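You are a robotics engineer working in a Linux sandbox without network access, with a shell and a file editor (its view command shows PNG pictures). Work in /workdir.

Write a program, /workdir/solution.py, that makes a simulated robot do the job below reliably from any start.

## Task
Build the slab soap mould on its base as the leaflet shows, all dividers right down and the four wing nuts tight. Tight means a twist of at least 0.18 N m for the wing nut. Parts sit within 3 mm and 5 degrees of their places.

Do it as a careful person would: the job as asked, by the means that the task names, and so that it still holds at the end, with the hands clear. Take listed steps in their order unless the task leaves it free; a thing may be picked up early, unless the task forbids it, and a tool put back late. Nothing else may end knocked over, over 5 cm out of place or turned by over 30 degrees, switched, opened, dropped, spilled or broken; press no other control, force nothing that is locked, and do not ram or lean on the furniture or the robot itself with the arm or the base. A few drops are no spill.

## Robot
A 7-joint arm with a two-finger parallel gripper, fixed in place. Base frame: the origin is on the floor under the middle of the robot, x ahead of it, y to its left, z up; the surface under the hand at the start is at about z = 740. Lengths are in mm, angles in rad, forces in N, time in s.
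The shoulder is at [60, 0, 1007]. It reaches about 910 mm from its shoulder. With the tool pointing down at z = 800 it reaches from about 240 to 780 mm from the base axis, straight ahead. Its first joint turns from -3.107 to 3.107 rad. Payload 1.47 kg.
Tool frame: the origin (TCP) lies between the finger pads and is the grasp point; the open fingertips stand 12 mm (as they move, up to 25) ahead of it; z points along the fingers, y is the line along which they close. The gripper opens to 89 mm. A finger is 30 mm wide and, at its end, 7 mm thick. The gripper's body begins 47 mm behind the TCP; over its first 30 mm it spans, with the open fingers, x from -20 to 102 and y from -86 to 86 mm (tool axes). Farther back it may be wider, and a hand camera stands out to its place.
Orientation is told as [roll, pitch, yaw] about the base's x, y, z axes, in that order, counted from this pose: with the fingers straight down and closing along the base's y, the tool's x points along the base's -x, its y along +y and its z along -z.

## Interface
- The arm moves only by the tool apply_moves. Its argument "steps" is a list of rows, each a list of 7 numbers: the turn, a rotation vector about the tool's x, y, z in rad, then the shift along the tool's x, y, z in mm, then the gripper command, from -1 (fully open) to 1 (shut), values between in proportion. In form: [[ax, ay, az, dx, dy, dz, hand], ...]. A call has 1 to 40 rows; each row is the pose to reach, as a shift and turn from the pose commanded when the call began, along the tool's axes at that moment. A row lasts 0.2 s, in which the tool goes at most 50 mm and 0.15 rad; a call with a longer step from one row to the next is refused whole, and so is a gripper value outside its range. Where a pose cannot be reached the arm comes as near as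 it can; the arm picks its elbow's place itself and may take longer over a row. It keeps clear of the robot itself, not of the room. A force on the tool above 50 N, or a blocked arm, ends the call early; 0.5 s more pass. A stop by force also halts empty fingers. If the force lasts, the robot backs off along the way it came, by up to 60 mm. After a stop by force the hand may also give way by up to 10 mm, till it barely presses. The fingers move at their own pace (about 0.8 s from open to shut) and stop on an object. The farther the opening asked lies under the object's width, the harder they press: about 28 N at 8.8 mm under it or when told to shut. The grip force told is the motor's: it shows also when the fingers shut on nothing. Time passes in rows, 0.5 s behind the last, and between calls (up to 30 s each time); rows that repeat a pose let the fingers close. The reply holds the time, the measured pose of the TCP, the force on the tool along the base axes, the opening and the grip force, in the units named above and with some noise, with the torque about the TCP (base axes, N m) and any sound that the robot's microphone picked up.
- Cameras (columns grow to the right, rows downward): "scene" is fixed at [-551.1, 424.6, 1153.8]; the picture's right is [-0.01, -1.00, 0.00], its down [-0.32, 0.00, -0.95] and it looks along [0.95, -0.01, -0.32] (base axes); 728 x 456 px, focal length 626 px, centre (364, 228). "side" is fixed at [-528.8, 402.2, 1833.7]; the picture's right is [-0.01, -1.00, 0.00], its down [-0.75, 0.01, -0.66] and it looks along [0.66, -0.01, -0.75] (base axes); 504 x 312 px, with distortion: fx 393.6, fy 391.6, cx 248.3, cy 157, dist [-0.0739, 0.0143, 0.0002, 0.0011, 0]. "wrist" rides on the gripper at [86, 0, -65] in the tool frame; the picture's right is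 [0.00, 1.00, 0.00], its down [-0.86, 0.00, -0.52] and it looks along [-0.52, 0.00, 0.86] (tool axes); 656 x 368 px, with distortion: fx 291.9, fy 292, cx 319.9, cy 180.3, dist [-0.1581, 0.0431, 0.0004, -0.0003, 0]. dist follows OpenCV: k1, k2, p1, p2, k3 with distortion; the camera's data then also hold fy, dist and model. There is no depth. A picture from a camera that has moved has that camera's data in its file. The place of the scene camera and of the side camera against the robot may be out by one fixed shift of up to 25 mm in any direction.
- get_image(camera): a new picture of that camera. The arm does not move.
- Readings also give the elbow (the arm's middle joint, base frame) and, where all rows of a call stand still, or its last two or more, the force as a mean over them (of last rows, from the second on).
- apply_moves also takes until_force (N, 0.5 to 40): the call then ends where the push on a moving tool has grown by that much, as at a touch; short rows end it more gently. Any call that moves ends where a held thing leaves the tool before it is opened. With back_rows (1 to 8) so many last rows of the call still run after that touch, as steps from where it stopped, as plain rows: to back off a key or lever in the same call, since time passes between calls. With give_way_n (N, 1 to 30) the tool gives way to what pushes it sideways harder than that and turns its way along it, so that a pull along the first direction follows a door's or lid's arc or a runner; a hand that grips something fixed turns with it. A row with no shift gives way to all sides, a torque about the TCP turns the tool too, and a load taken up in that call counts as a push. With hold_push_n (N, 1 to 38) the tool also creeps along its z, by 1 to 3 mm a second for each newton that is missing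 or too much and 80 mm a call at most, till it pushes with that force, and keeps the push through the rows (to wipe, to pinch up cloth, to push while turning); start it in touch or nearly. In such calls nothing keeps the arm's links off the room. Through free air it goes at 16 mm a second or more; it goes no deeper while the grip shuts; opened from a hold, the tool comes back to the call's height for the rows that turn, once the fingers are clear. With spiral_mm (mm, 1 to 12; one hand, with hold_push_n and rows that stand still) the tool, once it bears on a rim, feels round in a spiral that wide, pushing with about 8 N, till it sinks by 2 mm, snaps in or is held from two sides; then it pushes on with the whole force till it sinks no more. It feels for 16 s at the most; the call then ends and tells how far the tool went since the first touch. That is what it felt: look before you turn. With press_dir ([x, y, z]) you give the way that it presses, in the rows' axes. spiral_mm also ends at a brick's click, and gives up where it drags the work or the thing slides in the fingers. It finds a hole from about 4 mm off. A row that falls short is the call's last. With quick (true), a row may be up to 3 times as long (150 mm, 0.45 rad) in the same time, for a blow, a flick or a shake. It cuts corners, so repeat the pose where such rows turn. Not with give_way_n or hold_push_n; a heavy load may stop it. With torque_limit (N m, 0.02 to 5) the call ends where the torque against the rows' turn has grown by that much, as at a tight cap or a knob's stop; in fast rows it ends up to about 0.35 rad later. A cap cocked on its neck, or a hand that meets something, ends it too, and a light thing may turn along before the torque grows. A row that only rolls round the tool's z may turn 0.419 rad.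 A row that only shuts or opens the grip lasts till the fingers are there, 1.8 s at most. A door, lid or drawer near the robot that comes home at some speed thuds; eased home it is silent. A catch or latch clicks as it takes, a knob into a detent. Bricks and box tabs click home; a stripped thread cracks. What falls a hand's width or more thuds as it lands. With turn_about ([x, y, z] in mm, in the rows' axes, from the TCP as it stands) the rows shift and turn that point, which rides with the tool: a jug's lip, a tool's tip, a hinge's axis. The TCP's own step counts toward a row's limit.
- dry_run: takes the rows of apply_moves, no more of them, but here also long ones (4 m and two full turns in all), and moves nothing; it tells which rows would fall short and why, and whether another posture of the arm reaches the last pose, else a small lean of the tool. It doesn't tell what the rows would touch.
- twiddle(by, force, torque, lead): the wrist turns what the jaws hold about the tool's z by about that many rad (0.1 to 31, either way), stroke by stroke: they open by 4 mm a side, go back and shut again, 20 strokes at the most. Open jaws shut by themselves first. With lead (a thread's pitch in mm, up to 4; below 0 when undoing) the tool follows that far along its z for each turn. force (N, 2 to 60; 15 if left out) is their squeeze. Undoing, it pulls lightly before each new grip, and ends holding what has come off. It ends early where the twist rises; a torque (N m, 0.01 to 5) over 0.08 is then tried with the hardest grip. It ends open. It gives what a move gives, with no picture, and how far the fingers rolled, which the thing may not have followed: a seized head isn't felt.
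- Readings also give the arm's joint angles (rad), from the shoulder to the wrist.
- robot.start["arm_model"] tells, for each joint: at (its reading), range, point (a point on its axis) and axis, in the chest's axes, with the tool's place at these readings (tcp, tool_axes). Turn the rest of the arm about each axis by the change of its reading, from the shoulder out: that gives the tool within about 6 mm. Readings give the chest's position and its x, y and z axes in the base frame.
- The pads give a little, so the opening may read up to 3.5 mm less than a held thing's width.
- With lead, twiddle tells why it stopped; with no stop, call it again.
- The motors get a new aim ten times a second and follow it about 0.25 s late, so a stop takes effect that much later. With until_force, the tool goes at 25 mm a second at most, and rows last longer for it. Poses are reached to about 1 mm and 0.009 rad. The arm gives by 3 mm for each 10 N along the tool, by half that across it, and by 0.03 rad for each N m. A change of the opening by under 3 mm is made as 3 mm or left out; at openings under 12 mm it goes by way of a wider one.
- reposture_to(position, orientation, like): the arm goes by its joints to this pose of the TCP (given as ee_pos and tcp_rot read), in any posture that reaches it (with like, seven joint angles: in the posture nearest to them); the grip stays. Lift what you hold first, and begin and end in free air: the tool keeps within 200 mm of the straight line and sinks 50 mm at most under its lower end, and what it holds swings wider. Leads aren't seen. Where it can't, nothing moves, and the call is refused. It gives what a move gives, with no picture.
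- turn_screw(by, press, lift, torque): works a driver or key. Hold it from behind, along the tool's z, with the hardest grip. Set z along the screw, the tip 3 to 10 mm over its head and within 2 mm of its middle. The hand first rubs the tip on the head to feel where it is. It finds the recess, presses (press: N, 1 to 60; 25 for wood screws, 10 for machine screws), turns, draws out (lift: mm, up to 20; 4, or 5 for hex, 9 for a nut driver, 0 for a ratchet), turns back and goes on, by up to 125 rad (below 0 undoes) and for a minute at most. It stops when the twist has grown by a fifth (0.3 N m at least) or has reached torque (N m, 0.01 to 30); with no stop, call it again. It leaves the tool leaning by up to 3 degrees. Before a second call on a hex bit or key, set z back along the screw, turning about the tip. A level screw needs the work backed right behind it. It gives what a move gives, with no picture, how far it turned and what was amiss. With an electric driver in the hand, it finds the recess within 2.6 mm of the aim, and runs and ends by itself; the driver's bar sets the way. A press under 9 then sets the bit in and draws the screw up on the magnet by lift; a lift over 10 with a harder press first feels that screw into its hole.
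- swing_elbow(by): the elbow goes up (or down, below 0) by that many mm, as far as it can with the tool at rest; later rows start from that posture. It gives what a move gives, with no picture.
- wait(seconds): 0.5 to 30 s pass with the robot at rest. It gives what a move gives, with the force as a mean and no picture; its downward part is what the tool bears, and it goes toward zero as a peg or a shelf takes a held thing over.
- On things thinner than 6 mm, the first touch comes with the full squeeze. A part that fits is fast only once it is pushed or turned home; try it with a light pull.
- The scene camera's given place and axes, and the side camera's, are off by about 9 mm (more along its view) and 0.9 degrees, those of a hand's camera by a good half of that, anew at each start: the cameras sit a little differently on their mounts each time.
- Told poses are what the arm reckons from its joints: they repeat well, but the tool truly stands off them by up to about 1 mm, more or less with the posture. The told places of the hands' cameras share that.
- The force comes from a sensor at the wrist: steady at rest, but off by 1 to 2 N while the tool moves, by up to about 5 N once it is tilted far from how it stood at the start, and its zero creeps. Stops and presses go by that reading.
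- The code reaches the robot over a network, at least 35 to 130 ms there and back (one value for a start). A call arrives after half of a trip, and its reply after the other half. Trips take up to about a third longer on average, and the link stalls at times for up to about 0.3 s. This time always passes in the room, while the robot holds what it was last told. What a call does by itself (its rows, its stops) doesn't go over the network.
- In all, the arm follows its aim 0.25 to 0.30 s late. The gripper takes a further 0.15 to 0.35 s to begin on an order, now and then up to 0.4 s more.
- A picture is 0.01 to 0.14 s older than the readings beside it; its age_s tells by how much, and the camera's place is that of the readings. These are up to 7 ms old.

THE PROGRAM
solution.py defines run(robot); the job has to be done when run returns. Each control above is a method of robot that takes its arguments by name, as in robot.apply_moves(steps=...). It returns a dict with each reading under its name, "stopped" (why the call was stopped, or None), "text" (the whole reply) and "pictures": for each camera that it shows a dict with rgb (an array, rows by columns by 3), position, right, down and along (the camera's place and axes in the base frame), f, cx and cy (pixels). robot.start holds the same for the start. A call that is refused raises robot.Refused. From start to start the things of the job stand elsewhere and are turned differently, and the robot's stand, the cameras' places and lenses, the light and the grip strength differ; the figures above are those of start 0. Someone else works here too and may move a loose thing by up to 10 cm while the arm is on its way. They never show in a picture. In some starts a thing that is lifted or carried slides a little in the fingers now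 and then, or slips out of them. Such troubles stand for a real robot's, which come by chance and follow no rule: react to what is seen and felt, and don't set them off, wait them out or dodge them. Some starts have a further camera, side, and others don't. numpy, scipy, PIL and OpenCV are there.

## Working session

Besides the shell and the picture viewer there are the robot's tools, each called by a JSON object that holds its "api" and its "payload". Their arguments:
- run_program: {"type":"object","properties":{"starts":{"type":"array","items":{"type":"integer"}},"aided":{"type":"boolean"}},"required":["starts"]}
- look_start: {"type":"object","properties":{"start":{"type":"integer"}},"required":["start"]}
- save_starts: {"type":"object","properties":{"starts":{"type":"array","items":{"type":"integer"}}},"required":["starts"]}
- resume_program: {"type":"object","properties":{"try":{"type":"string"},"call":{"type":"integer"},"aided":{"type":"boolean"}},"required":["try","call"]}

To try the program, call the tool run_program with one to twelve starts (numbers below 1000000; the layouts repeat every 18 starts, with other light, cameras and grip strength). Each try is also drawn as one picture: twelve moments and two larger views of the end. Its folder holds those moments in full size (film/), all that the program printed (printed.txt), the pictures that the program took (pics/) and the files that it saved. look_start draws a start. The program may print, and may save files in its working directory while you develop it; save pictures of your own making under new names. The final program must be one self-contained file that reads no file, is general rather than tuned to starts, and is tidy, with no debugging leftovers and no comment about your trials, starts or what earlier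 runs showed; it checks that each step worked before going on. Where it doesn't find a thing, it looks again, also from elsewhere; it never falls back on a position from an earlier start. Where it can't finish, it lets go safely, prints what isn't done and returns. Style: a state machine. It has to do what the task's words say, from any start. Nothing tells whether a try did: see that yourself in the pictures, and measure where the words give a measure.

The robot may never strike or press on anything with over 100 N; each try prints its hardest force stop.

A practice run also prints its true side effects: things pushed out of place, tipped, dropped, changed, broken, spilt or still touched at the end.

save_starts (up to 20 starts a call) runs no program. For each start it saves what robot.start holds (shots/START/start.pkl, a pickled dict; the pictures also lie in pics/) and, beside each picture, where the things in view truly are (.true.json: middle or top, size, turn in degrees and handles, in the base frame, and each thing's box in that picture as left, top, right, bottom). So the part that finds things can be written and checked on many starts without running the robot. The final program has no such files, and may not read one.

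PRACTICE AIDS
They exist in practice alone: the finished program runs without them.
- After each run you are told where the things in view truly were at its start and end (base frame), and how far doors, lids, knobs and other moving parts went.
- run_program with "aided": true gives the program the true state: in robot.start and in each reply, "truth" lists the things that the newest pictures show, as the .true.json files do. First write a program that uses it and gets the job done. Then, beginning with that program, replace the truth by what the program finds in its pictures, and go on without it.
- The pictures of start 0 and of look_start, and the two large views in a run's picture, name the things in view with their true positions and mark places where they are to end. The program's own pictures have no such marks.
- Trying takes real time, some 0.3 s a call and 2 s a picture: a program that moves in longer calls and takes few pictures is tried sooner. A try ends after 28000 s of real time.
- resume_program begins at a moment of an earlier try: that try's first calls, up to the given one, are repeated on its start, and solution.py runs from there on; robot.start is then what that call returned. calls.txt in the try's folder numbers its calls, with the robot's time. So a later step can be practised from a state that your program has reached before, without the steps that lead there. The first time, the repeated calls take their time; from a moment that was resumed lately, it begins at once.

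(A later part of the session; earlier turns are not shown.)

{"api": "run_program", "payload": {"starts": [54,55,56,57,58,59,60,61,62,63,64,65], "aided": true}}

```text
start 54: the program ran to its end; ended at 1433 s after 809 calls; force stops 0; side effects: none; picture: runs/049_start54/film.png
truly, at the start (base frame, mm): mould base middle [361.0, 449.0, 791.0], turned -33.0 degrees; side board middle [170.0, 551.0, 765.0], turned -136.0 degrees; end board middle [138.0, 655.0, 765.0], turned -137.0 degrees; clamp bar middle [183.0, 356.0, 747.0], turned -139.0 degrees; side board middle [129.0, 591.0, 765.0], turned -137.0 degrees; end board middle [110.0, 711.0, 765.0], turned -123.0 degrees; clamp bar middle [366.0, 175.0, 747.0], turned 46.0 degrees; long divider middle [609.0, 194.0, 779.0], turned 42.0 degrees; long divider middle [631.0, 170.0, 779.0], turned 42.0 degrees; cross divider middle [523.0, 289.0, 779.0], turned 42.0 degrees; cross divider middle [545.0, 265.0, 779.0], turned 42.0 degrees; cross divider middle [566.0, 241.0, 779.0], turned 42.0 degrees; cross divider middle [588.0, 217.0, 779.0], turned 42.0 degrees; wing nut middle [378.0, 73.0, 748.0], turned 5.0 degrees; wing nut middle [472.0, 20.0, 748.0], turned -73.0 degrees; wing nut middle [500.0, 82.0, 750.0], turned 37.0 degrees
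truly, at the end (base frame, mm): mould base middle [360.0, 448.0, 791.0], turned -33.0 degrees; side board middle [311.0, 373.0, 787.0], turned -33.0 degrees; end board middle [266.0, 512.0, 787.0], turned -123.0 degrees; clamp bar middle [473.0, 375.0, 819.0], turned -34.0 degrees; side board middle [410.0, 524.0, 787.0], turned 147.0 degrees; end board middle [457.0, 386.0, 787.0], turned 57.0 degrees; clamp bar middle [248.0, 522.0, 819.0], turned 147.0 degrees; long divider middle [376.0, 472.0, 795.0], turned -33.0 degrees; long divider middle [346.0, 427.0, 795.0], turned -33.0 degrees; cross divider middle [416.0, 413.0, 795.0], turned 57.0 degrees; cross divider middle [343.0, 461.0, 795.0], turned 57.0 degrees; cross divider middle [306.0, 485.0, 795.0], turned 57.0 degrees; cross divider middle [379.0, 437.0, 795.0], turned 57.0 degrees; wing nut middle [298.0, 597.0, 837.0], turned -53.0 degrees; wing nut middle [423.0, 299.0, 837.0], turned -82.0 degrees; wing nut middle [199.0, 447.0, 837.0], turned -47.0 degrees

start 55: the program ran to its end; ended at 1426 s after 769 calls; force stops 0; side effects: none; picture: runs/049_start55/film.png
truly, at the start (base frame, mm): mould base middle [383.0, 386.0, 791.0], turned -45.0 degrees; side board middle [220.0, 528.0, 765.0], turned -137.0 degrees; end board middle [107.0, 577.0, 765.0], turned -130.0 degrees; clamp bar middle [222.0, 239.0, 747.0], turned 45.0 degrees; side board middle [139.0, 543.0, 765.0], turned -136.0 degrees; end board middle [92.0, 666.0, 765.0], turned -135.0 degrees; clamp bar middle [413.0, 150.0, 747.0], turned 44.0 degrees; long divider middle [614.0, 157.0, 779.0], turned 45.0 degrees; long divider middle [636.0, 134.0, 779.0], turned 45.0 degrees; cross divider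 middle [523.0, 247.0, 779.0], turned 45.0 degrees; cross divider middle [546.0, 225.0, 779.0], turned 45.0 degrees; cross divider middle [569.0, 202.0, 779.0], turned 45.0 degrees; cross divider middle [591.0, 180.0, 779.0], turned 45.0 degrees; wing nut middle [445.0, 30.0, 748.0], turned -23.0 degrees; wing nut middle [473.0, -14.0, 750.0], turned 30.0 degrees; wing nut middle [532.0, 18.0, 750.0], turned 37.0 degrees
truly, at the end (base frame, mm): mould base middle [383.0, 387.0, 791.0], turned -45.0 degrees; side board middle [319.0, 323.0, 787.0], turned -45.0 degrees; end board middle [464.0, 307.0, 787.0], turned 45.0 degrees; clamp bar middle [478.0, 293.0, 819.0], turned 135.0 degrees; side board middle [446.0, 451.0, 787.0], turned 135.0 degrees; end board middle [301.0, 467.0, 787.0], turned -135.0 degrees; clamp bar middle [287.0, 482.0, 819.0], turned 135.0 degrees; long divider middle [402.0, 407.0, 795.0], turned 135.0 degrees; long divider middle [364.0, 368.0, 795.0], turned 135.0 degrees; cross divider middle [368.0, 403.0, 795.0], turned -135.0 degrees; cross divider middle [398.0, 372.0, 795.0], turned 45.0 degrees; cross divider middle [429.0, 341.0, 795.0], turned 45.0 degrees; cross divider middle [336.0, 435.0, 795.0], turned -135.0 degrees; wing nut middle [541.0, 356.0, 837.0], turned -83.0 degrees; wing nut middle [224.0, 417.0, 837.0], turned -52.0 degrees; wing nut middle [415.0, 228.0, 837.0], turned -86.0 degrees

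start 56: the program ran to its end; ended at 1485 s after 857 calls; force stops 0; side effects: none; picture: runs/049_start56/film.png
truly, at the start (base frame, mm): mould base middle [389.0, 355.0, 791.0], turned -44.0 degrees; side board middle [324.0, 566.0, 765.0], turned -137.0 degrees; end board middle [161.0, 576.0, 765.0], turned -137.0 degrees; clamp bar middle [193.0, 303.0, 747.0], turned 55.0 degrees; side board middle [222.0, 541.0, 765.0], turned -133.0 degrees; end board middle [103.0, 594.0, 765.0], turned -135.0 degrees; clamp bar middle [385.0, 134.0, 747.0], turned 41.0 degrees; long divider middle [650.0, 129.0, 779.0], turned 38.0 degrees; long divider middle [669.0, 104.0, 779.0], turned 38.0 degrees; cross divider middle [571.0, 230.0, 779.0], turned 38.0 degrees; cross divider middle [590.0, 205.0, 779.0], turned 38.0 degrees; cross divider middle [610.0, 180.0, 779.0], turned 38.0 degrees; cross divider middle [630.0, 155.0, 779.0], turned 38.0 degrees; wing nut middle [462.0, 7.0, 750.0], turned 41.0 degrees; wing nut middle [511.0, -39.0, 748.0], turned -129.0 degrees; wing nut middle [515.0, 68.0, 750.0], turned 40.0 degrees
truly, at the end (base frame, mm): mould base middle [380.0, 375.0, 791.0], turned -44.0 degrees; side board middle [316.0, 311.0, 787.0], turned -44.0 degrees; end board middle [461.0, 296.0, 787.0], turned 45.0 degrees; clamp bar middle [475.0, 282.0, 819.0], turned 136.0 degrees; side board middle [443.0, 439.0, 787.0], turned 136.0 degrees; end board middle [298.0, 455.0, 787.0], turned -135.0 degrees; clamp bar middle [283.0, 469.0, 819.0], turned 136.0 degrees; long divider middle [360.0, 357.0, 795.0], turned -44.0 degrees; long divider middle [398.0, 395.0, 795.0], turned -44.0 degrees; cross divider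 middle [332.0, 422.0, 795.0], turned 45.0 degrees; cross divider middle [364.0, 391.0, 795.0], turned -135.0 degrees; cross divider middle [396.0, 361.0, 795.0], turned -135.0 degrees; cross divider middle [427.0, 330.0, 795.0], turned 45.0 degrees; wing nut middle [221.0, 405.0, 837.0], turned -54.0 degrees; wing nut middle [511.0, -39.0, 748.0], turned -129.0 degrees; wing nut middle [412.0, 217.0, 837.0], turned -94.0 degrees

start 57: the program ran to its end; ended at 1721 s after 1011 calls; force stops 0; side effects: none; picture: runs/049_start57/film.png
truly, at the start (base frame, mm): mould base middle [394.0, 413.0, 791.0], turned -36.0 degrees; side board middle [229.0, 560.0, 765.0], turned -135.0 degrees; end board middle [179.0, 635.0, 765.0], turned -131.0 degrees; clamp bar middle [158.0, 317.0, 747.0], turned 51.0 degrees; side board middle [146.0, 544.0, 765.0], turned -134.0 degrees; end board middle [47.0, 620.0, 765.0], turned -129.0 degrees; clamp bar middle [363.0, 119.0, 747.0], turned 46.0 degrees; long divider middle [666.0, 199.0, 779.0], turned 34.0 degrees; long divider middle [684.0, 173.0, 779.0], turned 34.0 degrees; cross divider middle [594.0, 305.0, 779.0], turned 34.0 degrees; cross divider middle [612.0, 279.0, 779.0], turned 34.0 degrees; cross divider middle [630.0, 252.0, 779.0], turned 34.0 degrees; cross divider middle [648.0, 226.0, 779.0], turned 34.0 degrees; wing nut middle [514.0, 103.0, 750.0], turned 44.0 degrees; wing nut middle [530.0, -19.0, 748.0], turned 45.0 degrees; wing nut middle [461.0, 146.0, 750.0], turned 52.0 degrees
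truly, at the end (base frame, mm): mould base middle [393.0, 412.0, 791.0], turned -36.0 degrees; side board middle [340.0, 339.0, 787.0], turned -36.0 degrees; end board middle [302.0, 480.0, 787.0], turned -126.0 degrees; clamp bar middle [286.0, 491.0, 819.0], turned 144.0 degrees; side board middle [447.0, 485.0, 787.0], turned 144.0 degrees; end board middle [486.0, 344.0, 787.0], turned 54.0 degrees; clamp bar middle [502.0, 332.0, 819.0], turned 144.0 degrees; long divider middle [378.0, 390.0, 795.0], turned -37.0 degrees; long divider middle [410.0, 434.0, 795.0], turned -37.0 degrees; cross divider middle [377.0, 425.0, 795.0], turned 54.0 degrees; cross divider middle [412.0, 399.0, 795.0], turned 54.0 degrees; cross divider middle [447.0, 373.0, 795.0], turned 53.0 degrees; cross divider middle [342.0, 452.0, 795.0], turned 54.0 degrees; wing nut middle [448.0, 260.0, 837.0], turned -88.0 degrees; wing nut middle [555.0, 405.0, 837.0], turned -82.0 degrees; wing nut middle [232.0, 419.0, 837.0], turned -51.0 degrees

start 58: the program ran to its end; ended at 1841 s after 1055 calls; force stops 0; side effects: none; picture: runs/049_start58/film.png
truly, at the start (base frame, mm): mould base middle [413.0, 459.0, 791.0], turned -45.0 degrees; side board middle [281.0, 594.0, 765.0], turned -135.0 degrees; end board middle [142.0, 628.0, 765.0], turned -136.0 degrees; clamp bar middle [284.0, 366.0, 747.0], turned 42.0 degrees; side board middle [231.0, 629.0, 765.0], turned -131.0 degrees; end board middle [175.0, 731.0, 765.0], turned -127.0 degrees; clamp bar middle [449.0, 202.0, 747.0], turned 45.0 degrees; long divider middle [723.0, 296.0, 779.0], turned 53.0 degrees; long divider middle [749.0, 276.0, 779.0], turned 53.0 degrees; cross divider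 middle [621.0, 373.0, 779.0], turned 53.0 degrees; cross divider middle [647.0, 354.0, 779.0], turned 53.0 degrees; cross divider middle [672.0, 334.0, 779.0], turned 53.0 degrees; cross divider middle [698.0, 315.0, 779.0], turned 53.0 degrees; wing nut middle [603.0, 171.0, 750.0], turned 60.0 degrees; wing nut middle [598.0, 38.0, 750.0], turned 48.0 degrees; wing nut middle [613.0, 100.0, 750.0], turned 47.0 degrees
truly, at the end (base frame, mm): mould base middle [397.0, 444.0, 791.0], turned -46.0 degrees; side board middle [462.0, 506.0, 787.0], turned 134.0 degrees; end board middle [318.0, 526.0, 787.0], turned -136.0 degrees; clamp bar middle [304.0, 541.0, 819.0], turned -46.0 degrees; side board middle [332.0, 382.0, 787.0], turned -46.0 degrees; end board middle [477.0, 362.0, 787.0], turned 44.0 degrees; clamp bar middle [490.0, 348.0, 819.0], turned 134.0 degrees; long divider middle [417.0, 463.0, 795.0], turned 134.0 degrees; long divider middle [378.0, 426.0, 795.0], turned 134.0 degrees; cross divider middle [352.0, 492.0, 795.0], turned -136.0 degrees; cross divider middle [382.0, 460.0, 795.0], turned -136.0 degrees; cross divider middle [443.0, 397.0, 795.0], turned -136.0 degrees; cross divider middle [413.0, 429.0, 795.0], turned -136.0 degrees; wing nut middle [425.0, 285.0, 837.0], turned -83.0 degrees; wing nut middle [369.0, 603.0, 837.0], turned 120.0 degrees; wing nut middle [239.0, 478.0, 837.0], turned -53.0 degrees

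start 59: the program ran to its end; ended at 1481 s after 815 calls; force stops 0; side effects: none; picture: runs/049_start59/film.png
truly, at the start (base frame, mm): mould base middle [483.0, 57.0, 791.0], turned -83.0 degrees; side board middle [498.0, 278.0, 765.0], turned -179.0 degrees; end board middle [410.0, 388.0, 765.0], turned -179.0 degrees; clamp bar middle [290.0, 137.0, 747.0], turned -2.0 degrees; side board middle [440.0, 327.0, 765.0], turned -177.0 degrees; end board middle [385.0, 446.0, 765.0], turned 171.0 degrees; clamp bar middle [306.0, -113.0, 747.0], turned 172.0 degrees; long divider middle [536.0, -288.0, 779.0], turned 4.0 degrees; long divider middle [538.0, -320.0, 779.0], turned 4.0 degrees; cross divider middle [528.0, -161.0, 779.0], turned 4.0 degrees; cross divider middle [530.0, -192.0, 779.0], turned 4.0 degrees; cross divider middle [532.0, -224.0, 779.0], turned 4.0 degrees; cross divider middle [534.0, -256.0, 779.0], turned 4.0 degrees; wing nut middle [403.0, -218.0, 750.0], turned 2.0 degrees; wing nut middle [324.0, -370.0, 748.0], turned 9.0 degrees; wing nut middle [360.0, -273.0, 750.0], turned 22.0 degrees
truly, at the end (base frame, mm): mould base middle [483.0, 56.0, 791.0], turned -83.0 degrees; side board middle [394.0, 46.0, 787.0], turned -83.0 degrees; end board middle [471.0, 170.0, 787.0], turned -173.0 degrees; clamp bar middle [500.0, -77.0, 819.0], turned 97.0 degrees; side board middle [573.0, 67.0, 787.0], turned 97.0 degrees; end board middle [498.0, -58.0, 787.0], turned 7.0 degrees; clamp bar middle [468.0, 189.0, 819.0], turned -83.0 degrees; long divider middle [511.0, 59.0, 795.0], turned 97.0 degrees; long divider middle [457.0, 53.0, 795.0], turned 97.0 degrees; cross divider middle [477.0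, 122.0, 795.0], turned 7.0 degrees; cross divider middle [482.0, 78.0, 795.0], turned 7.0 degrees; cross divider middle [492.0, -9.0, 795.0], turned 7.0 degrees; cross divider middle [486.0, 34.0, 795.0], turned 7.0 degrees; wing nut middle [588.0, -66.0, 837.0], turned -128.0 degrees; wing nut middle [557.0, 200.0, 837.0], turned 82.0 degrees; wing nut middle [378.0, 179.0, 837.0], turned -91.0 degrees

start 60: the program ran to its end; ended at 1539 s after 829 calls; force stops 0; side effects: none; picture: runs/049_start60/film.png
truly, at the start (base frame, mm): mould base middle [456.0, 496.0, 791.0], turned -42.0 degrees; side board middle [270.0, 604.0, 765.0], turned -136.0 degrees; end board middle [188.0, 678.0, 765.0], turned -134.0 degrees; clamp bar middle [269.0, 404.0, 747.0], turned 51.0 degrees; side board middle [225.0, 624.0, 765.0], turned -133.0 degrees; end board middle [89.0, 644.0, 765.0], turned -142.0 degrees; clamp bar middle [454.0, 223.0, 747.0], turned 38.0 degrees; long divider middle [725.0, 226.0, 779.0], turned 56.0 degrees; long divider middle [752.0, 208.0, 779.0], turned 56.0 degrees; cross divider middle [619.0, 298.0, 779.0], turned 56.0 degrees; cross divider middle [646.0, 280.0, 779.0], turned 56.0 degrees; cross divider middle [672.0, 262.0, 779.0], turned 56.0 degrees; cross divider middle [699.0, 244.0, 779.0], turned 56.0 degrees; wing nut middle [522.0, 84.0, 748.0], turned -144.0 degrees; wing nut middle [624.0, 63.0, 750.0], turned 35.0 degrees; wing nut middle [589.0, 170.0, 750.0], turned 54.0 degrees
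truly, at the end (base frame, mm): mould base middle [408.0, 440.0, 791.0], turned -41.0 degrees; side board middle [348.0, 372.0, 787.0], turned -41.0 degrees; end board middle [495.0, 365.0, 787.0], turned 48.0 degrees; clamp bar middle [308.0, 529.0, 819.0], turned 138.0 degrees; side board middle [468.0, 508.0, 787.0], turned 139.0 degrees; end board middle [323.0, 516.0, 787.0], turned -131.0 degrees; clamp bar middle [508.0, 351.0, 819.0], turned 139.0 degrees; long divider middle [427.0, 461.0, 795.0], turned 139.0 degrees; long divider middle [392.0, 421.0, 795.0], turned 139.0 degrees; cross divider middle [360.0, 485.0, 795.0], turned -132.0 degrees; cross divider middle [393.0, 456.0, 795.0], turned -132.0 degrees; cross divider middle [426.0, 426.0, 795.0], turned -132.0 degrees; cross divider middle [459.0, 398.0, 795.0], turned -131.0 degrees; wing nut middle [248.0, 462.0, 837.0], turned 127.0 degrees; wing nut middle [367.0, 596.0, 837.0], turned 121.0 degrees; wing nut middle [449.0, 284.0, 837.0], turned -81.0 degrees

start 61: the program ran to its end; ended at 1611 s after 923 calls; force stops 0; side effects: none; picture: runs/049_start61/film.png
truly, at the start (base frame, mm): mould base middle [361.0, 523.0, 791.0], turned -35.0 degrees; side board middle [177.0, 636.0, 765.0], turned -135.0 degrees; end board middle [60.0, 684.0, 765.0], turned -138.0 degrees; clamp bar middle [188.0, 436.0, 747.0], turned 37.0 degrees; side board middle [83.0, 634.0, 765.0], turned -133.0 degrees; end board middle [27.0, 722.0, 765.0], turned -127.0 degrees; clamp bar middle [353.0, 264.0, 747.0], turned 37.0 degrees; long divider middle [625.0, 263.0, 779.0], turned 47.0 degrees; long divider middle [648.0, 241.0, 779.0], turned 47.0 degrees; cross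 divider middle [531.0, 351.0, 779.0], turned 47.0 degrees; cross divider middle [555.0, 329.0, 779.0], turned 47.0 degrees; cross divider middle [578.0, 307.0, 779.0], turned 47.0 degrees; cross divider middle [601.0, 285.0, 779.0], turned 47.0 degrees; wing nut middle [426.0, 128.0, 750.0], turned 0.0 degrees; wing nut middle [471.0, 69.0, 748.0], turned -38.0 degrees; wing nut middle [498.0, 188.0, 750.0], turned 66.0 degrees
truly, at the end (base frame, mm): mould base middle [336.0, 486.0, 791.0], turned -35.0 degrees; side board middle [285.0, 412.0, 787.0], turned -35.0 degrees; end board middle [242.0, 550.0, 787.0], turned -125.0 degrees; clamp bar middle [226.0, 562.0, 819.0], turned 145.0 degrees; side board middle [387.0, 560.0, 787.0], turned 145.0 degrees; end board middle [431.0, 421.0, 787.0], turned 55.0 degrees; clamp bar middle [446.0, 410.0, 819.0], turned 145.0 degrees; long divider middle [352.0, 509.0, 795.0], turned 146.0 degrees; long divider middle [321.0, 464.0, 795.0], turned 146.0 degrees; cross divider middle [319.0, 499.0, 795.0], turned -125.0 degrees; cross divider middle [355.0, 475.0, 795.0], turned 55.0 degrees; cross divider middle [391.0, 450.0, 795.0], turned -124.0 degrees; cross divider middle [282.0, 524.0, 795.0], turned -125.0 degrees; wing nut middle [174.0, 488.0, 837.0], turned -45.0 degrees; wing nut middle [277.0, 636.0, 837.0], turned 130.0 degrees; wing nut middle [395.0, 336.0, 837.0], turned -75.0 degrees

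start 62: the program ran to its end; ended at 1445 s after 817 calls; force stops 0; side effects: none; picture: runs/049_start62/film.png
truly, at the start (base frame, mm): mould base middle [363.0, 505.0, 791.0], turned -47.0 degrees; side board middle [186.0, 616.0, 765.0], turned 42.0 degrees; end board middle [135.0, 745.0, 765.0], turned -136.0 degrees; clamp bar middle [213.0, 429.0, 747.0], turned 42.0 degrees; side board middle [173.0, 689.0, 765.0], turned -130.0 degrees; end board middle [149.0, 821.0, 765.0], turned -126.0 degrees; clamp bar middle [374.0, 242.0, 747.0], turned 45.0 degrees; long divider middle [614.0, 298.0, 779.0], turned 45.0 degrees; long divider middle [636.0, 276.0, 779.0], turned 45.0 degrees; cross divider middle [523.0, 389.0, 779.0], turned 45.0 degrees; cross divider middle [546.0, 366.0, 779.0], turned 45.0 degrees; cross divider middle [569.0, 344.0, 779.0], turned 45.0 degrees; cross divider middle [591.0, 321.0, 779.0], turned 45.0 degrees; wing nut middle [448.0, 279.0, 748.0], turned 84.0 degrees; wing nut middle [587.0, 181.0, 750.0], turned 42.0 degrees; wing nut middle [517.0, 175.0, 750.0], turned 26.0 degrees
truly, at the end (base frame, mm): mould base middle [328.0, 473.0, 791.0], turned -47.0 degrees; side board middle [262.0, 412.0, 787.0], turned -47.0 degrees; end board middle [405.0, 389.0, 787.0], turned 43.0 degrees; clamp bar middle [236.0, 570.0, 819.0], turned 133.0 degrees; side board middle [393.0, 534.0, 787.0], turned 133.0 degrees; end board middle [250.0, 556.0, 787.0], turned -137.0 degrees; clamp bar middle [419.0, 375.0, 819.0], turned 133.0 degrees; long divider middle [348.0, 491.0, 795.0], turned 133.0 degrees; long divider middle [308.0, 454.0, 795.0], turned 133.0 degrees; cross divider middle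 [283.0, 521.0, 795.0], turned -137.0 degrees; cross divider middle [343.0, 457.0, 795.0], turned -137.0 degrees; cross divider middle [313.0, 489.0, 795.0], turned -137.0 degrees; cross divider middle [373.0, 425.0, 795.0], turned -137.0 degrees; wing nut middle [485.0, 436.0, 837.0], turned -75.0 degrees; wing nut middle [353.0, 313.0, 837.0], turned -75.0 degrees; wing nut middle [171.0, 509.0, 837.0], turned -48.0 degrees

start 63: the program ran to its end; ended at 1435 s after 783 calls; force stops 0; side effects: none; picture: runs/049_start63/film.png
truly, at the start (base frame, mm): mould base middle [395.0, 406.0, 791.0], turned -42.0 degrees; side board middle [242.0, 528.0, 765.0], turned -137.0 degrees; end board middle [155.0, 604.0, 765.0], turned -140.0 degrees; clamp bar middle [221.0, 313.0, 747.0], turned -135.0 degrees; side board middle [225.0, 598.0, 765.0], turned -133.0 degrees; end board middle [125.0, 685.0, 765.0], turned -135.0 degrees; clamp bar middle [360.0, 104.0, 747.0], turned 45.0 degrees; long divider middle [659.0, 175.0, 779.0], turned 23.0 degrees; long divider middle [671.0, 145.0, 779.0], turned 23.0 degrees; cross divider middle [608.0, 292.0, 779.0], turned 23.0 degrees; cross divider middle [620.0, 263.0, 779.0], turned 23.0 degrees; cross divider middle [633.0, 234.0, 779.0], turned 23.0 degrees; cross divider middle [646.0, 204.0, 779.0], turned 23.0 degrees; wing nut middle [469.0, 1.0, 750.0], turned 18.0 degrees; wing nut middle [511.0, -47.0, 750.0], turned 6.0 degrees; wing nut middle [424.0, 147.0, 748.0], turned -94.0 degrees
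truly, at the end (base frame, mm): mould base middle [395.0, 406.0, 791.0], turned -42.0 degrees; side board middle [336.0, 338.0, 787.0], turned -41.0 degrees; end board middle [482.0, 330.0, 787.0], turned 49.0 degrees; clamp bar middle [295.0, 494.0, 819.0], turned -41.0 degrees; side board middle [455.0, 474.0, 787.0], turned 138.0 degrees; end board middle [310.0, 481.0, 787.0], turned -131.0 degrees; clamp bar middle [496.0, 317.0, 819.0], turned 139.0 degrees; long divider middle [378.0, 386.0, 795.0], turned -41.0 degrees; long divider middle [414.0, 427.0, 795.0], turned -41.0 degrees; cross divider middle [346.0, 450.0, 795.0], turned 49.0 degrees; cross divider middle [446.0, 363.0, 795.0], turned 48.0 degrees; cross divider middle [412.0, 391.0, 795.0], turned 49.0 degrees; cross divider middle [380.0, 421.0, 795.0], turned 49.0 degrees; wing nut middle [235.0, 427.0, 837.0], turned -52.0 degrees; wing nut middle [354.0, 562.0, 837.0], turned -58.0 degrees; wing nut middle [555.0, 384.0, 837.0], turned 99.0 degrees

start 64: the program ran to its end; ended at 2308 s after 1317 calls; force stops 0; side effects: none; picture: runs/049_start64/film.png
truly, at the start (base frame, mm): mould base middle [570.0, 157.0, 791.0], turned -86.0 degrees; side board middle [488.0, 378.0, 765.0], turned 178.0 degrees; end board middle [433.0, 489.0, 765.0], turned 179.0 degrees; clamp bar middle [376.0, 206.0, 747.0], turned 11.0 degrees; side board middle [521.0, 443.0, 765.0], turned -180.0 degrees; end board middle [607.0, 541.0, 765.0], turned -180.0 degrees; clamp bar middle [352.0, -35.0, 747.0], turned -3.0 degrees; long divider middle [586.0, -181.0, 779.0], turned 12.0 degrees; long divider middle [593.0, -212.0, 779.0], turned 12.0 degrees; cross divider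 middle [561.0, -55.0, 779.0], turned 12.0 degrees; cross divider middle [567.0, -87.0, 779.0], turned 12.0 degrees; cross divider middle [573.0, -118.0, 779.0], turned 12.0 degrees; cross divider middle [580.0, -149.0, 779.0], turned 12.0 degrees; wing nut middle [338.0, -189.0, 750.0], turned -35.0 degrees; wing nut middle [333.0, -258.0, 748.0], turned 156.0 degrees; wing nut middle [439.0, -109.0, 750.0], turned -6.0 degrees
truly, at the end (base frame, mm): mould base middle [569.0, 157.0, 791.0], turned -86.0 degrees; side board middle [480.0, 151.0, 787.0], turned -86.0 degrees; end board middle [579.0, 43.0, 787.0], turned 4.0 degrees; clamp bar middle [580.0, 24.0, 819.0], turned 94.0 degrees; side board middle [660.0, 164.0, 787.0], turned 94.0 degrees; end board middle [562.0, 272.0, 787.0], turned -176.0 degrees; clamp bar middle [560.0, 291.0, 819.0], turned 94.0 degrees; long divider middle [597.0, 159.0, 795.0], turned 94.0 degrees; long divider middle [543.0, 155.0, 795.0], turned 94.0 degrees; cross divider middle [565.0, 223.0, 795.0], turned -175.0 degrees; cross divider middle [569.0, 179.0, 795.0], turned -176.0 degrees; cross divider middle [572.0, 135.0, 795.0], turned -176.0 degrees; cross divider middle [575.0, 92.0, 795.0], turned -176.0 degrees; wing nut middle [432.0, -17.0, 748.0], turned -146.0 degrees; wing nut middle [669.0, 30.0, 837.0], turned 61.0 degrees; wing nut middle [489.0, 17.0, 837.0], turned 60.0 degrees

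start 65: the program ran to its end; ended at 1618 s after 924 calls; force stops 0; side effects: none; picture: runs/049_start65/film.png
truly, at the start (base frame, mm): mould base middle [390.0, 487.0, 791.0], turned -43.0 degrees; side board middle [229.0, 623.0, 765.0], turned -137.0 degrees; end board middle [174.0, 715.0, 765.0], turned -128.0 degrees; clamp bar middle [247.0, 406.0, 747.0], turned 44.0 degrees; side board middle [129.0, 599.0, 765.0], turned -134.0 degrees; end board middle [123.0, 756.0, 765.0], turned -133.0 degrees; clamp bar middle [379.0, 191.0, 747.0], turned 51.0 degrees; long divider middle [645.0, 249.0, 779.0], turned 45.0 degrees; long divider middle [668.0, 226.0, 779.0], turned 45.0 degrees; cross divider middle [555.0, 339.0, 779.0], turned 45.0 degrees; cross divider middle [577.0, 317.0, 779.0], turned 45.0 degrees; cross divider middle [600.0, 294.0, 779.0], turned 45.0 degrees; cross divider middle [623.0, 271.0, 779.0], turned 45.0 degrees; wing nut middle [489.0, 200.0, 750.0], turned 43.0 degrees; wing nut middle [531.0, 73.0, 748.0], turned 19.0 degrees; wing nut middle [469.0, 257.0, 750.0], turned 31.0 degrees
truly, at the end (base frame, mm): mould base middle [367.0, 463.0, 791.0], turned -43.0 degrees; side board middle [306.0, 397.0, 787.0], turned -43.0 degrees; end board middle [450.0, 385.0, 787.0], turned 47.0 degrees; clamp bar middle [269.0, 555.0, 819.0], turned 137.0 degrees; side board middle [429.0, 529.0, 787.0], turned 137.0 degrees; end board middle [283.0, 541.0, 787.0], turned -133.0 degrees; clamp bar middle [464.0, 371.0, 819.0], turned 137.0 degrees; long divider middle [385.0, 483.0, 795.0], turned 137.0 degrees; long divider middle [348.0, 443.0, 795.0], turned 137.0 degrees; cross divider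 middle [319.0, 509.0, 795.0], turned 47.0 degrees; cross divider middle [383.0, 449.0, 795.0], turned 47.0 degrees; cross divider middle [351.0, 479.0, 795.0], turned 47.0 degrees; cross divider middle [415.0, 418.0, 795.0], turned 47.0 degrees; wing nut middle [403.0, 305.0, 837.0], turned -79.0 degrees; wing nut middle [526.0, 437.0, 837.0], turned -78.0 degrees; wing nut middle [207.0, 489.0, 837.0], turned -51.0 degrees
```

```bash
cd /workdir; python3 sm.py 049 14 | grep -v "SLID\|mould is built" | cut -c1-190
```

```text
049_start54 807 finish wing nut t=1430 real=1220 {'survey': 0, 'slide': 0, 'set_down': 3, 'align': 16, 'tighten': 4} trials [2, 0, 0, 0, 0, 0, 0, 0, 0, 0, 1, 0]
049_start55 767 finish wing nut t=1424 real=1251 {'survey': 0, 'slide': 0, 'set_down': 2, 'align': 16, 'tighten': 4} trials [0, 0, 0, 0, 0, 0, 0, 0, 0, 0, 0, 0]
049_start56 856 recover wing nut t=1455 real=1384 {'survey': 5, 'slide': 0, 'set_down': 2, 'align': 14, 'tighten': 2} trials [0, 0, 0, 2, 0, 0, 0, 0, 0, 0, 0, 0]
     [592 carry wing nut] #594 reposture_to REFUSED it found no way there; nothing moved [470.  90. 859.] [ 0.54 -0.05 -0.26  2.94  0.16
     [592 carry wing nut]  stops so far: 1 stopped in row 3: the arm was blocked; the commanded pose is now the measured one
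     [592 carry wing nut] Setback in carry: the arm could not follow its way
     [606 survey wing nut] Setback in survey: the mould is not to be seen
     [657 survey wing nut] Setback in survey: the mould is not to be seen
     [708 survey wing nut] Setback in survey: the mould is not to be seen
     [758 survey wing nut] Setback in survey: the mould is not to be seen
     [808 survey wing nut] Setback in survey: the mould is not to be seen
049_start57 1009 finish wing nut t=1719 real=1445 {'survey': 2, 'slide': 0, 'set_down': 4, 'align': 17, 'tighten': 4} trials [0, 0, 0, 0, 0, 0, 6, 0, 0, 0, 0, 0, 0]
     [180 press long divider] Setback in press: the long divider is not right down in its seat
     [851 grasp wing nut] Setback in grasp: the wing nut has left the fingers
049_start58 1053 finish wing nut t=1839 real=1545 {'survey': 3, 'slide': 2, 'set_down': 4, 'align': 17, 'tighten': 4} trials [4, 0, 0, 0, 0, 0, 0, 0, 0, 0, 0, 1]
     [184 align long divider] Setback in align: the long divider has slid too far in the fingers
     [434 grasp clamp bar] Setback in grasp: the clamp bar has left the fingers
     [894 grasp wing nut] Setback in grasp: the wing nut has left the fingers
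049_start59 813 finish wing nut t=1478 real=1248 {'survey': 0, 'slide': 0, 'set_down': 2, 'align': 16, 'tighten': 4} trials [4, 1, 0, 2, 1, 2, 0, 0, 0, 0, 0, 0]
049_start60 827 finish wing nut t=1537 real=1308 {'survey': 0, 'slide': 3, 'set_down': 3, 'align': 16, 'tighten': 4} trials [0, 0, 0, 0, 0, 0, 0, 0, 0, 0, 0, 0]
049_start61 921 finish wing nut t=1609 real=1397 {'survey': 1, 'slide': 1, 'set_down': 4, 'align': 16, 'tighten': 4} trials [4, 0, 0, 0, 0, 0, 0, 0, 0, 0, 1, 0]
     [265 grasp cross divider] Setback in grasp: the cross divider is not between the fingers as it should be
049_start62 815 finish wing nut t=1443 real=1312 {'survey': 0, 'slide': 3, 'set_down': 2, 'align': 16, 'tighten': 4} trials [0, 0, 0, 0, 0, 0, 0, 0, 0, 0, 0, 0]
049_start63 781 finish wing nut t=1433 real=1277 {'survey': 0, 'slide': 0, 'set_down': 2, 'align': 16, 'tighten': 4} trials [0, 0, 0, 1, 1, 0, 0, 0, 0, 0, 0, 1]
049_start64 1316 recover wing nut t=2289 real=1676 {'survey': 8, 'slide': 0, 'set_down': 6, 'align': 16, 'tighten': 3} trials [2, 6, 0, 0, 0, 0, 0, 0, 0, 0, 3, 1]
     [98 align side board] Setback in align: the side board has slid too far in the fingers
     [500 grasp clamp bar] Setback in grasp: the fingers met something by the clamp bar
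     [680 grasp wing nut] Setback in grasp: the wing nut has left the fingers
     [1031 carry wing nut] Setback in carry: the arm was stopped on its way (the held thing left the tool; the commanded pose is now the 
     [1105 sight_nut wing nut] Setback in sight_nut: the wing nut is not where it was
     [1163 choose wing nut] Setback in choose: no wing nut is to be seen
     [1213 choose wing nut] Setback in choose: no wing nut is to be seen
     [1263 choose wing nut] Setback in choose: no wing nut is to be seen
     [1316 choose wing nut] Setback in choose: no wing nut is to be seen
049_start65 922 finish wing nut t=1616 real=1366 {'survey': 0, 'slide': 3, 'set_down': 5, 'align': 16, 'tighten': 4} trials [0, 0, 4, 0, 0, 0, 0, 0, 0, 0, 4, 0]
```

```bash
cd /workdir && sed -n '/^== 582 /,/^== 657 /p' runs/049_start56/log.txt | cut -c1-330 | head -48
```

```text
== 582 choose wing nut t=1011 real=981
   PLAN wing nut [478.  93. 748.] yaw 51 tilt 90 | err [-80.7  -0.  109.7] tilt 90 || w=39 tips=[ 0. -3. 11.] dir=[ 0.   -0.98 -0.17] tilt 10->58 aside [-210.  120.    6.]
== 582 approach wing nut t=1011 real=983
#583 repost n=0  t=1014 (0.6) p=[439.4, 86.4, 836.9] r=[0.0, 0.534, -2.92] F=[-0.5, 0.2, -0.2] M=[-0.05, -0.08, -0.03] w=49.5 0.0 q=[ 0.14 -0.16  0.04  2.94 -0.16 -0.18  0.13] 
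#584 repost n=0  t=1016 (0.4) p=[480.9, 54.4, 823.7] r=[-0.049, 0.216, 2.857] F=[-0.2, 0.5, -0.1] M=[-0.09, -0.04, -0.02] w=49.5 0.0 q=[-0.01  0.    0.14  2.59 -0.13  0.34  0.53] 
#585 repost n=0  t=1017 (0.4) p=[482.1, 89.4, 833.9] r=[-0.001, -0.178, 2.452] F=[-0.5, 0.6, 0.0] M=[-0.1, -0.07, 0.01] w=49.5 0.1 q=[0.14 0.16 0.01 2.25 0.18 0.86 0.72] 
   nut L [477.53  93.01] 51 0.63
== 587 grasp wing nut t=1018 real=985
#588 apply_ n=2  t=1019 (0.3) p=[482.2, 89.4, 806.3] r=[-0.001, -0.178, 2.454] F=[-0.2, 0.3, 0.2] M=[-0.07, -0.06, 0.0] w=49.5 0.1 q=[0.14 0.22 0.01 2.26 0.19 0.79 0.7 ] joints allow a turn about the tool's z of: [2.443, -3.84]
#589 apply_ n=8 {'until_force': 5} t=1021 (0.6) p=[481.8, 89.3, 768.2] r=[-0.001, -0.178, 2.454] F=[0.3, 0.5, -0.6] M=[-0.08, 0.06, 0.02] w=49.5 0.0 q=[0.14 0.3  0.02 2.28 0.21 0.68 0.68] joints allow a turn about the tool's z of: [2.967, -4.538]
#590 apply_ n=8 {'until_force': 2} t=1023 (0.4) p=[481.8, 89.3, 765.3] r=[-0.001, -0.178, 2.454] F=[-0.5, 0.3, 0.7] M=[-0.07, -0.03, 0.0] w=49.5 0.6 q=[0.14 0.31 0.02 2.28 0.21 0.68 0.68] joints allow a turn about the tool's z of: [2.967, -4.538] stopped in row 6: the force on the tool changed by as much as was asked; the comman
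#591 apply_ n=2  t=1025 (0.8) p=[481.8, 89.2, 766.9] r=[-0.002, -0.174, 2.452] F=[1.2, 0.0, 2.6] M=[-0.07, -0.08, -0.01] w=38.1 28.1 q=[0.14 0.3  0.02 2.28 0.2  0.68 0.68] joints allow a turn about the tool's z of: [2.967, -4.538]
#592 apply_ n=3  t=1026 (0.5) p=[481.3, 89.0, 795.6] r=[-0.002, -0.174, 2.452] F=[-0.3, 0.2, -0.3] M=[-0.05, -0.04, 0.0] w=38.1 27.8 q=[0.15 0.24 0.01 2.28 0.19 0.76 0.7 ] joints allow a turn about the tool's z of: [2.443, -4.538]
== 592 carry wing nut t=1026 real=988
#593 repost n=0  t=1028 (0.8) p=[477.6, 89.3, 799.6] r=[-0.087, 0.138, 2.663] F=[-0.3, 0.1, -0.2] M=[-0.03, -0.04, -0.01] w=38.1 27.3 q=[ 0.22  0.09 -0.01  2.54 -0.06  0.34  0.74] 
#594 reposture_to REFUSED it found no way there; nothing moved [470.  90. 859.] [ 0.54 -0.05 -0.26  2.94  0.16 -0.48  0.01] from [0.222, 0.093, -0.009, 2.545, -0.058, 0.342, 0.738]
#595 apply_ n=20  t=1033 (1.8) p=[482.6, 103.5, 821.2] r=[-0.215, 0.41, 2.895] F=[5.2, -6.6, -1.7] M=[0.62, 0.34, 0.26] w=38.1 27.6 q=[ 0.16  0.03  0.1   2.74  0.09 -0.09  0.37] joints allow a turn about the tool's z of: [3.665, -4.538]
#596 apply_ n=19  t=1034 (1.7) p=[486.8, 62.7, 816.5] r=[-0.214, 0.431, 2.796] F=[4.6, -29.2, 0.8] M=[2.63, 0.35, 1.19] w=38.1 28.0 q=[ 0.31  0.04 -0.13  2.76  0.12 -0.14  0.35] joints allow a turn about the tool's z of: [3.665, -4.538] stops so far: 1 stopped in row 3: the arm was blocked; the commanded pose is now the measured
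Setback in carry: the arm could not follow its way
== 596 recover wing nut t=1034 real=993
TRUTH [('mould base', [380.0, 375.0, 791.0], -44.0, 0), ('side board', [316.0, 311.0, 787.0], -44.0, 0), ('end board', [461.0, 296.0, 787.0], 45.0, 0), ('clamp bar', [475.0, 282.0, 819.0], 136.0, 0), ('side board', [443.0, 439.0, 787.0], 136.0, 0), ('end board', [298.0, 455.0, 787.0], -135.0, 0), ('clamp bar', [283.0, 469.0, 819
== 598 carry wing nut t=1036 real=995
#599 repost n=0  t=1037 (0.6) p=[482.7, 86.7, 817.9] r=[-0.187, 0.264, 2.728] F=[0.0, 0.4, -0.5] M=[-0.07, -0.03, -0.02] w=38.1 27.5 q=[0.2  0.02 0.01 2.66 0.02 0.14 0.57] stops so far: 1
#600 repost n=0  t=1038 (0.5) p=[482.9, 87.1, 823.2] r=[-0.133, 0.112, 2.635] F=[-0.1, -0.1, -0.5] M=[0.0, -0.04, -0.02] w=38.1 27.0 q=[0.19 0.04 0.   2.53 0.08 0.41 0.63] stops so far: 1
#601 repost n=0  t=1039 (0.4) p=[482.3, 88.3, 828.0] r=[-0.077, -0.031, 2.545] F=[-0.5, 0.4, -0.4] M=[-0.08, -0.08, -0.01] w=38.1 27.1 q=[ 0.18  0.08 -0.    2.4   0.13  0.63  0.68] stops so far: 1
#602 repost n=0  t=1040 (0.4) p=[481.3, 89.5, 833.2] r=[-0.002, -0.175, 2.452] F=[-0.1, 0.4, -0.2] M=[-0.06, -0.02, 0.0] w=38.1 27.5 q=[ 0.17  0.15 -0.01  2.26  0.18  0.86  0.72] stops so far: 1
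== 602 set_down wing nut t=1040 real=997
#603 apply_ n=12 {'until_force': 4} t=1043 (1.1) p=[481.5, 89.9, 774.9] r=[-0.004, -0.173, 2.454] F=[-0.1, 0.0, -0.3] M=[-0.01, -0.01, -0.01] w=38.1 27.4 q=[0.16 0.28 0.   2.28 0.21 0.7  0.68] joints allow a turn about the tool's z of: [2.967, -4.538] stops so far: 1
#604 apply_ n=10 {'until_force': 3} t=1045 (0.9) p=[481.6, 89.3, 766.9] r=[-0.002, -0.173, 2.454] F=[0.0, 0.1, 0.3] M=[-0.04, -0.02, 0.0] w=38.1 27.0 q=[0.16 0.3  0.   2.28 0.21 0.68 0.68] joints allow a turn about the tool's z of: [2.967, -4.538] stops so far: 1 stopped in row 7: the force on the tool changed by as much as was 
#605 apply_ n=2  t=1046 (0.4) p=[481.6, 89.3, 766.9] r=[-0.002, -0.173, 2.454] F=[-0.1, 0.2, 0.0] M=[-0.05, -0.02, -0.01] w=49.5 0.0 q=[0.16 0.3  0.   2.28 0.21 0.68 0.68] joints allow a turn about the tool's z of: [2.967, -4.538] stops so far: 1
#606 apply_ n=5  t=1048 (0.4) p=[481.1, 89.3, 832.1] r=[-0.004, -0.171, 2.452] F=[-0.3, 0.1, -0.2] M=[-0.02, -0.04, -0.01] w=49.5 0.1 q=[ 0.16  0.15 -0.01  2.26  0.18  0.85  0.72] joints allow a turn about the tool's z of: [2.269, -3.84] stops so far: 1
== 606 survey wing nut t=1048 real=1000
#607 repost n=0  t=1050 (0.5) p=[438.6, 84.3, 966.8] r=[0.002, 0.543, -2.92] F=[-0.1, 0.2, -0.1] M=[-0.04, -0.03, -0.04] w=49.5 0.1 q=[ 0.24 -0.62 -0.02  2.82 -0.03  0.41  0.02] stops so far: 1
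#608 apply_ n=2  t=1051 (0.4) p=[438.7, 84.3, 967.0] r=[0.002, 0.543, -2.922] F=[-0.1, 0.5, -0.1] M=[-0.08, -0.04, -0.05] w=88.4 0.1 q=[ 0.23 -0.62 -0.02  2.82 -0.03  0.41  0.02] joints allow a turn about the tool's z of: [2.618, -3.84] stops so far: 1
#611 repost n=0  t=1056 (0.8) p=[449.4, 42.7, 963.2] r=[-0.002, 0.098, 1.063] F=[-0.2, 0.5, -0.3] M=[-0.09, -0.04, 0.01] w=88.4 0.0 q=[ 0.1  -0.21  0.04  2.26 -0.08  1.14  2.26] stops so far: 1
#614 repost n=0  t=1059 (0.6) p=[525.5, 61.0, 963.7] r=[-0.002, 0.101, 2.559] F=[-0.3, 0.5, 0.0] M=[-0.1, -0.06, -0.01] w=88.4 0.1 q=[ 0.18 -0.05 -0.02  2.13 -0.08  0.99  0.78] stops so far: 1
#617 repost n=0  t=1063 (0.8) p=[508.0, 142.1, 963.4] r=[-0.002, 0.103, -2.121] F=[-0.4, 0.3, -0.1] M=[-0.06, -0.06, -0.01] w=88.4 0.1 q=[ 0.27 -0.05  0.    2.13  0.09  0.99 -0.79] stops so far: 1
#620 repost n=0  t=1067 (0.6) p=[430.2, 126.8, 963.0] r=[0.0, 0.1, -0.618] F=[0.0, 0.5, -0.1] M=[-0.09, -0.01, 0.01] w=88.4 0.1 q=[ 0.35 -0.21 -0.06  2.26  0.07  1.15 -2.26] stops so far: 1
#623 repost n=0  t=1070 (0.7) p=[437.0, 138.0, 1079.4] r=[-0.004, 0.539, -2.356] F=[-0.2, 0.3, -0.4] M=[-0.04, -0.05, -0.03] w=88.4 0.3 q=[ 0.23 -0.62 -0.    2.45  0.36  0.87 -0.73] stops so far: 1
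#626 repost n=0  t=1073 (0.5) p=[478.0, 97.2, 1058.3] r=[0.0, 0.326, -3.131] F=[0.0, 0.5, 0.2] M=[-0.08, 0.01, -0.03] w=88.9 0.1 q=[ 0.26 -0.41  0.01  2.29 -0.09  0.96  0.3 ] stops so far: 1
#627 repost n=0  t=1075 (0.5) p=[536.0, 52.2, 1059.1] r=[-0.004, 0.539, 2.354] F=[-0.2, 0.4, 0.0] M=[-0.07, -0.03, -0.01] w=88.4 0.0 q=[ 0.28 -0.21  0.02  2.13 -0.55  1.02  1.33] stops so far: 1
#630 repost n=0  t=1078 (0.5) p=[487.3, 185.6, 1059.8] r=[0.002, 0.545, 2.36] F=[-0.3, 0.5, -0.3] M=[-0.09, -0.06, -0.01] w=88.4 0.0 q=[ 0.66 -0.14 -0.    2.02 -0.57  1.24  1.62] stops so far: 1
#633 repost n=0  t=1081 (0.3) p=[379.4, 264.9, 1062.2] r=[-0.002, 0.455, 2.356] F=[-0.3, 0.1, 0.0] M=[-0.03, -0.04, 0.0] w=88.4 0.1 q=[ 0.96 -0.2  -0.02  2.03 -0.46  1.41  1.83] stops so far: 1
#636 repost n=0  t=1085 (0.8) p=[344.7, 300.8, 1076.7] r=[0.002, 0.604, -2.357] F=[-0.1, 0.5, 0.3] M=[-0.1, 0.0, -0.06] w=88.4 0.1 q=[ 0.81 -0.66  0.01  2.55 -0.02  0.65  0.04] stops so far: 1
#639 repost n=0  t=1088 (0.4) p=[175.6, 385.2, 1079.2] r=[0.002, 0.537, -2.356] F=[-0.4, 0.3, 0.2] M=[-0.06, -0.03, -0.05] w=88.4 0.0 q=[ 1.37 -0.6   0.04  2.44 -0.36  0.9   0.79] stops so far: 1
#642 repost n=0  t=1092 (0.6) p=[289.0, 324.0, 1047.5] r=[0.007, 0.115, -1.636] F=[0.0, 0.5, 0.0] M=[-0.1, -0.01, -0.01] w=88.4 0.0 q=[ 0.9  -0.36  0.02  2.2   0.07  1.21 -0.61] stops so far: 1
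#643 repost n=0  t=1094 (0.6) p=[373.1, 272.5, 1059.6] r=[-0.002, 0.543, -0.789] F=[-0.3, 0.4, 0.0] M=[-0.07, -0.05, 0.01] w=88.4 0.0 q=[ 0.44 -0.12 -0.01  1.96  0.5   1.52 -2.01] stops so far: 1
#646 repost n=0  t=1097 (0.5) p=[273.7, 371.5, 1059.5] r=[0.0, 0.537, -0.787] F=[-0.2, 0.4, 0.3] M=[-0.07, -0.05, 0.01] w=88.4 0.0 q=[ 0.76 -0.22  0.02  2.08  0.56  1.32 -1.74] stops so far: 1
```

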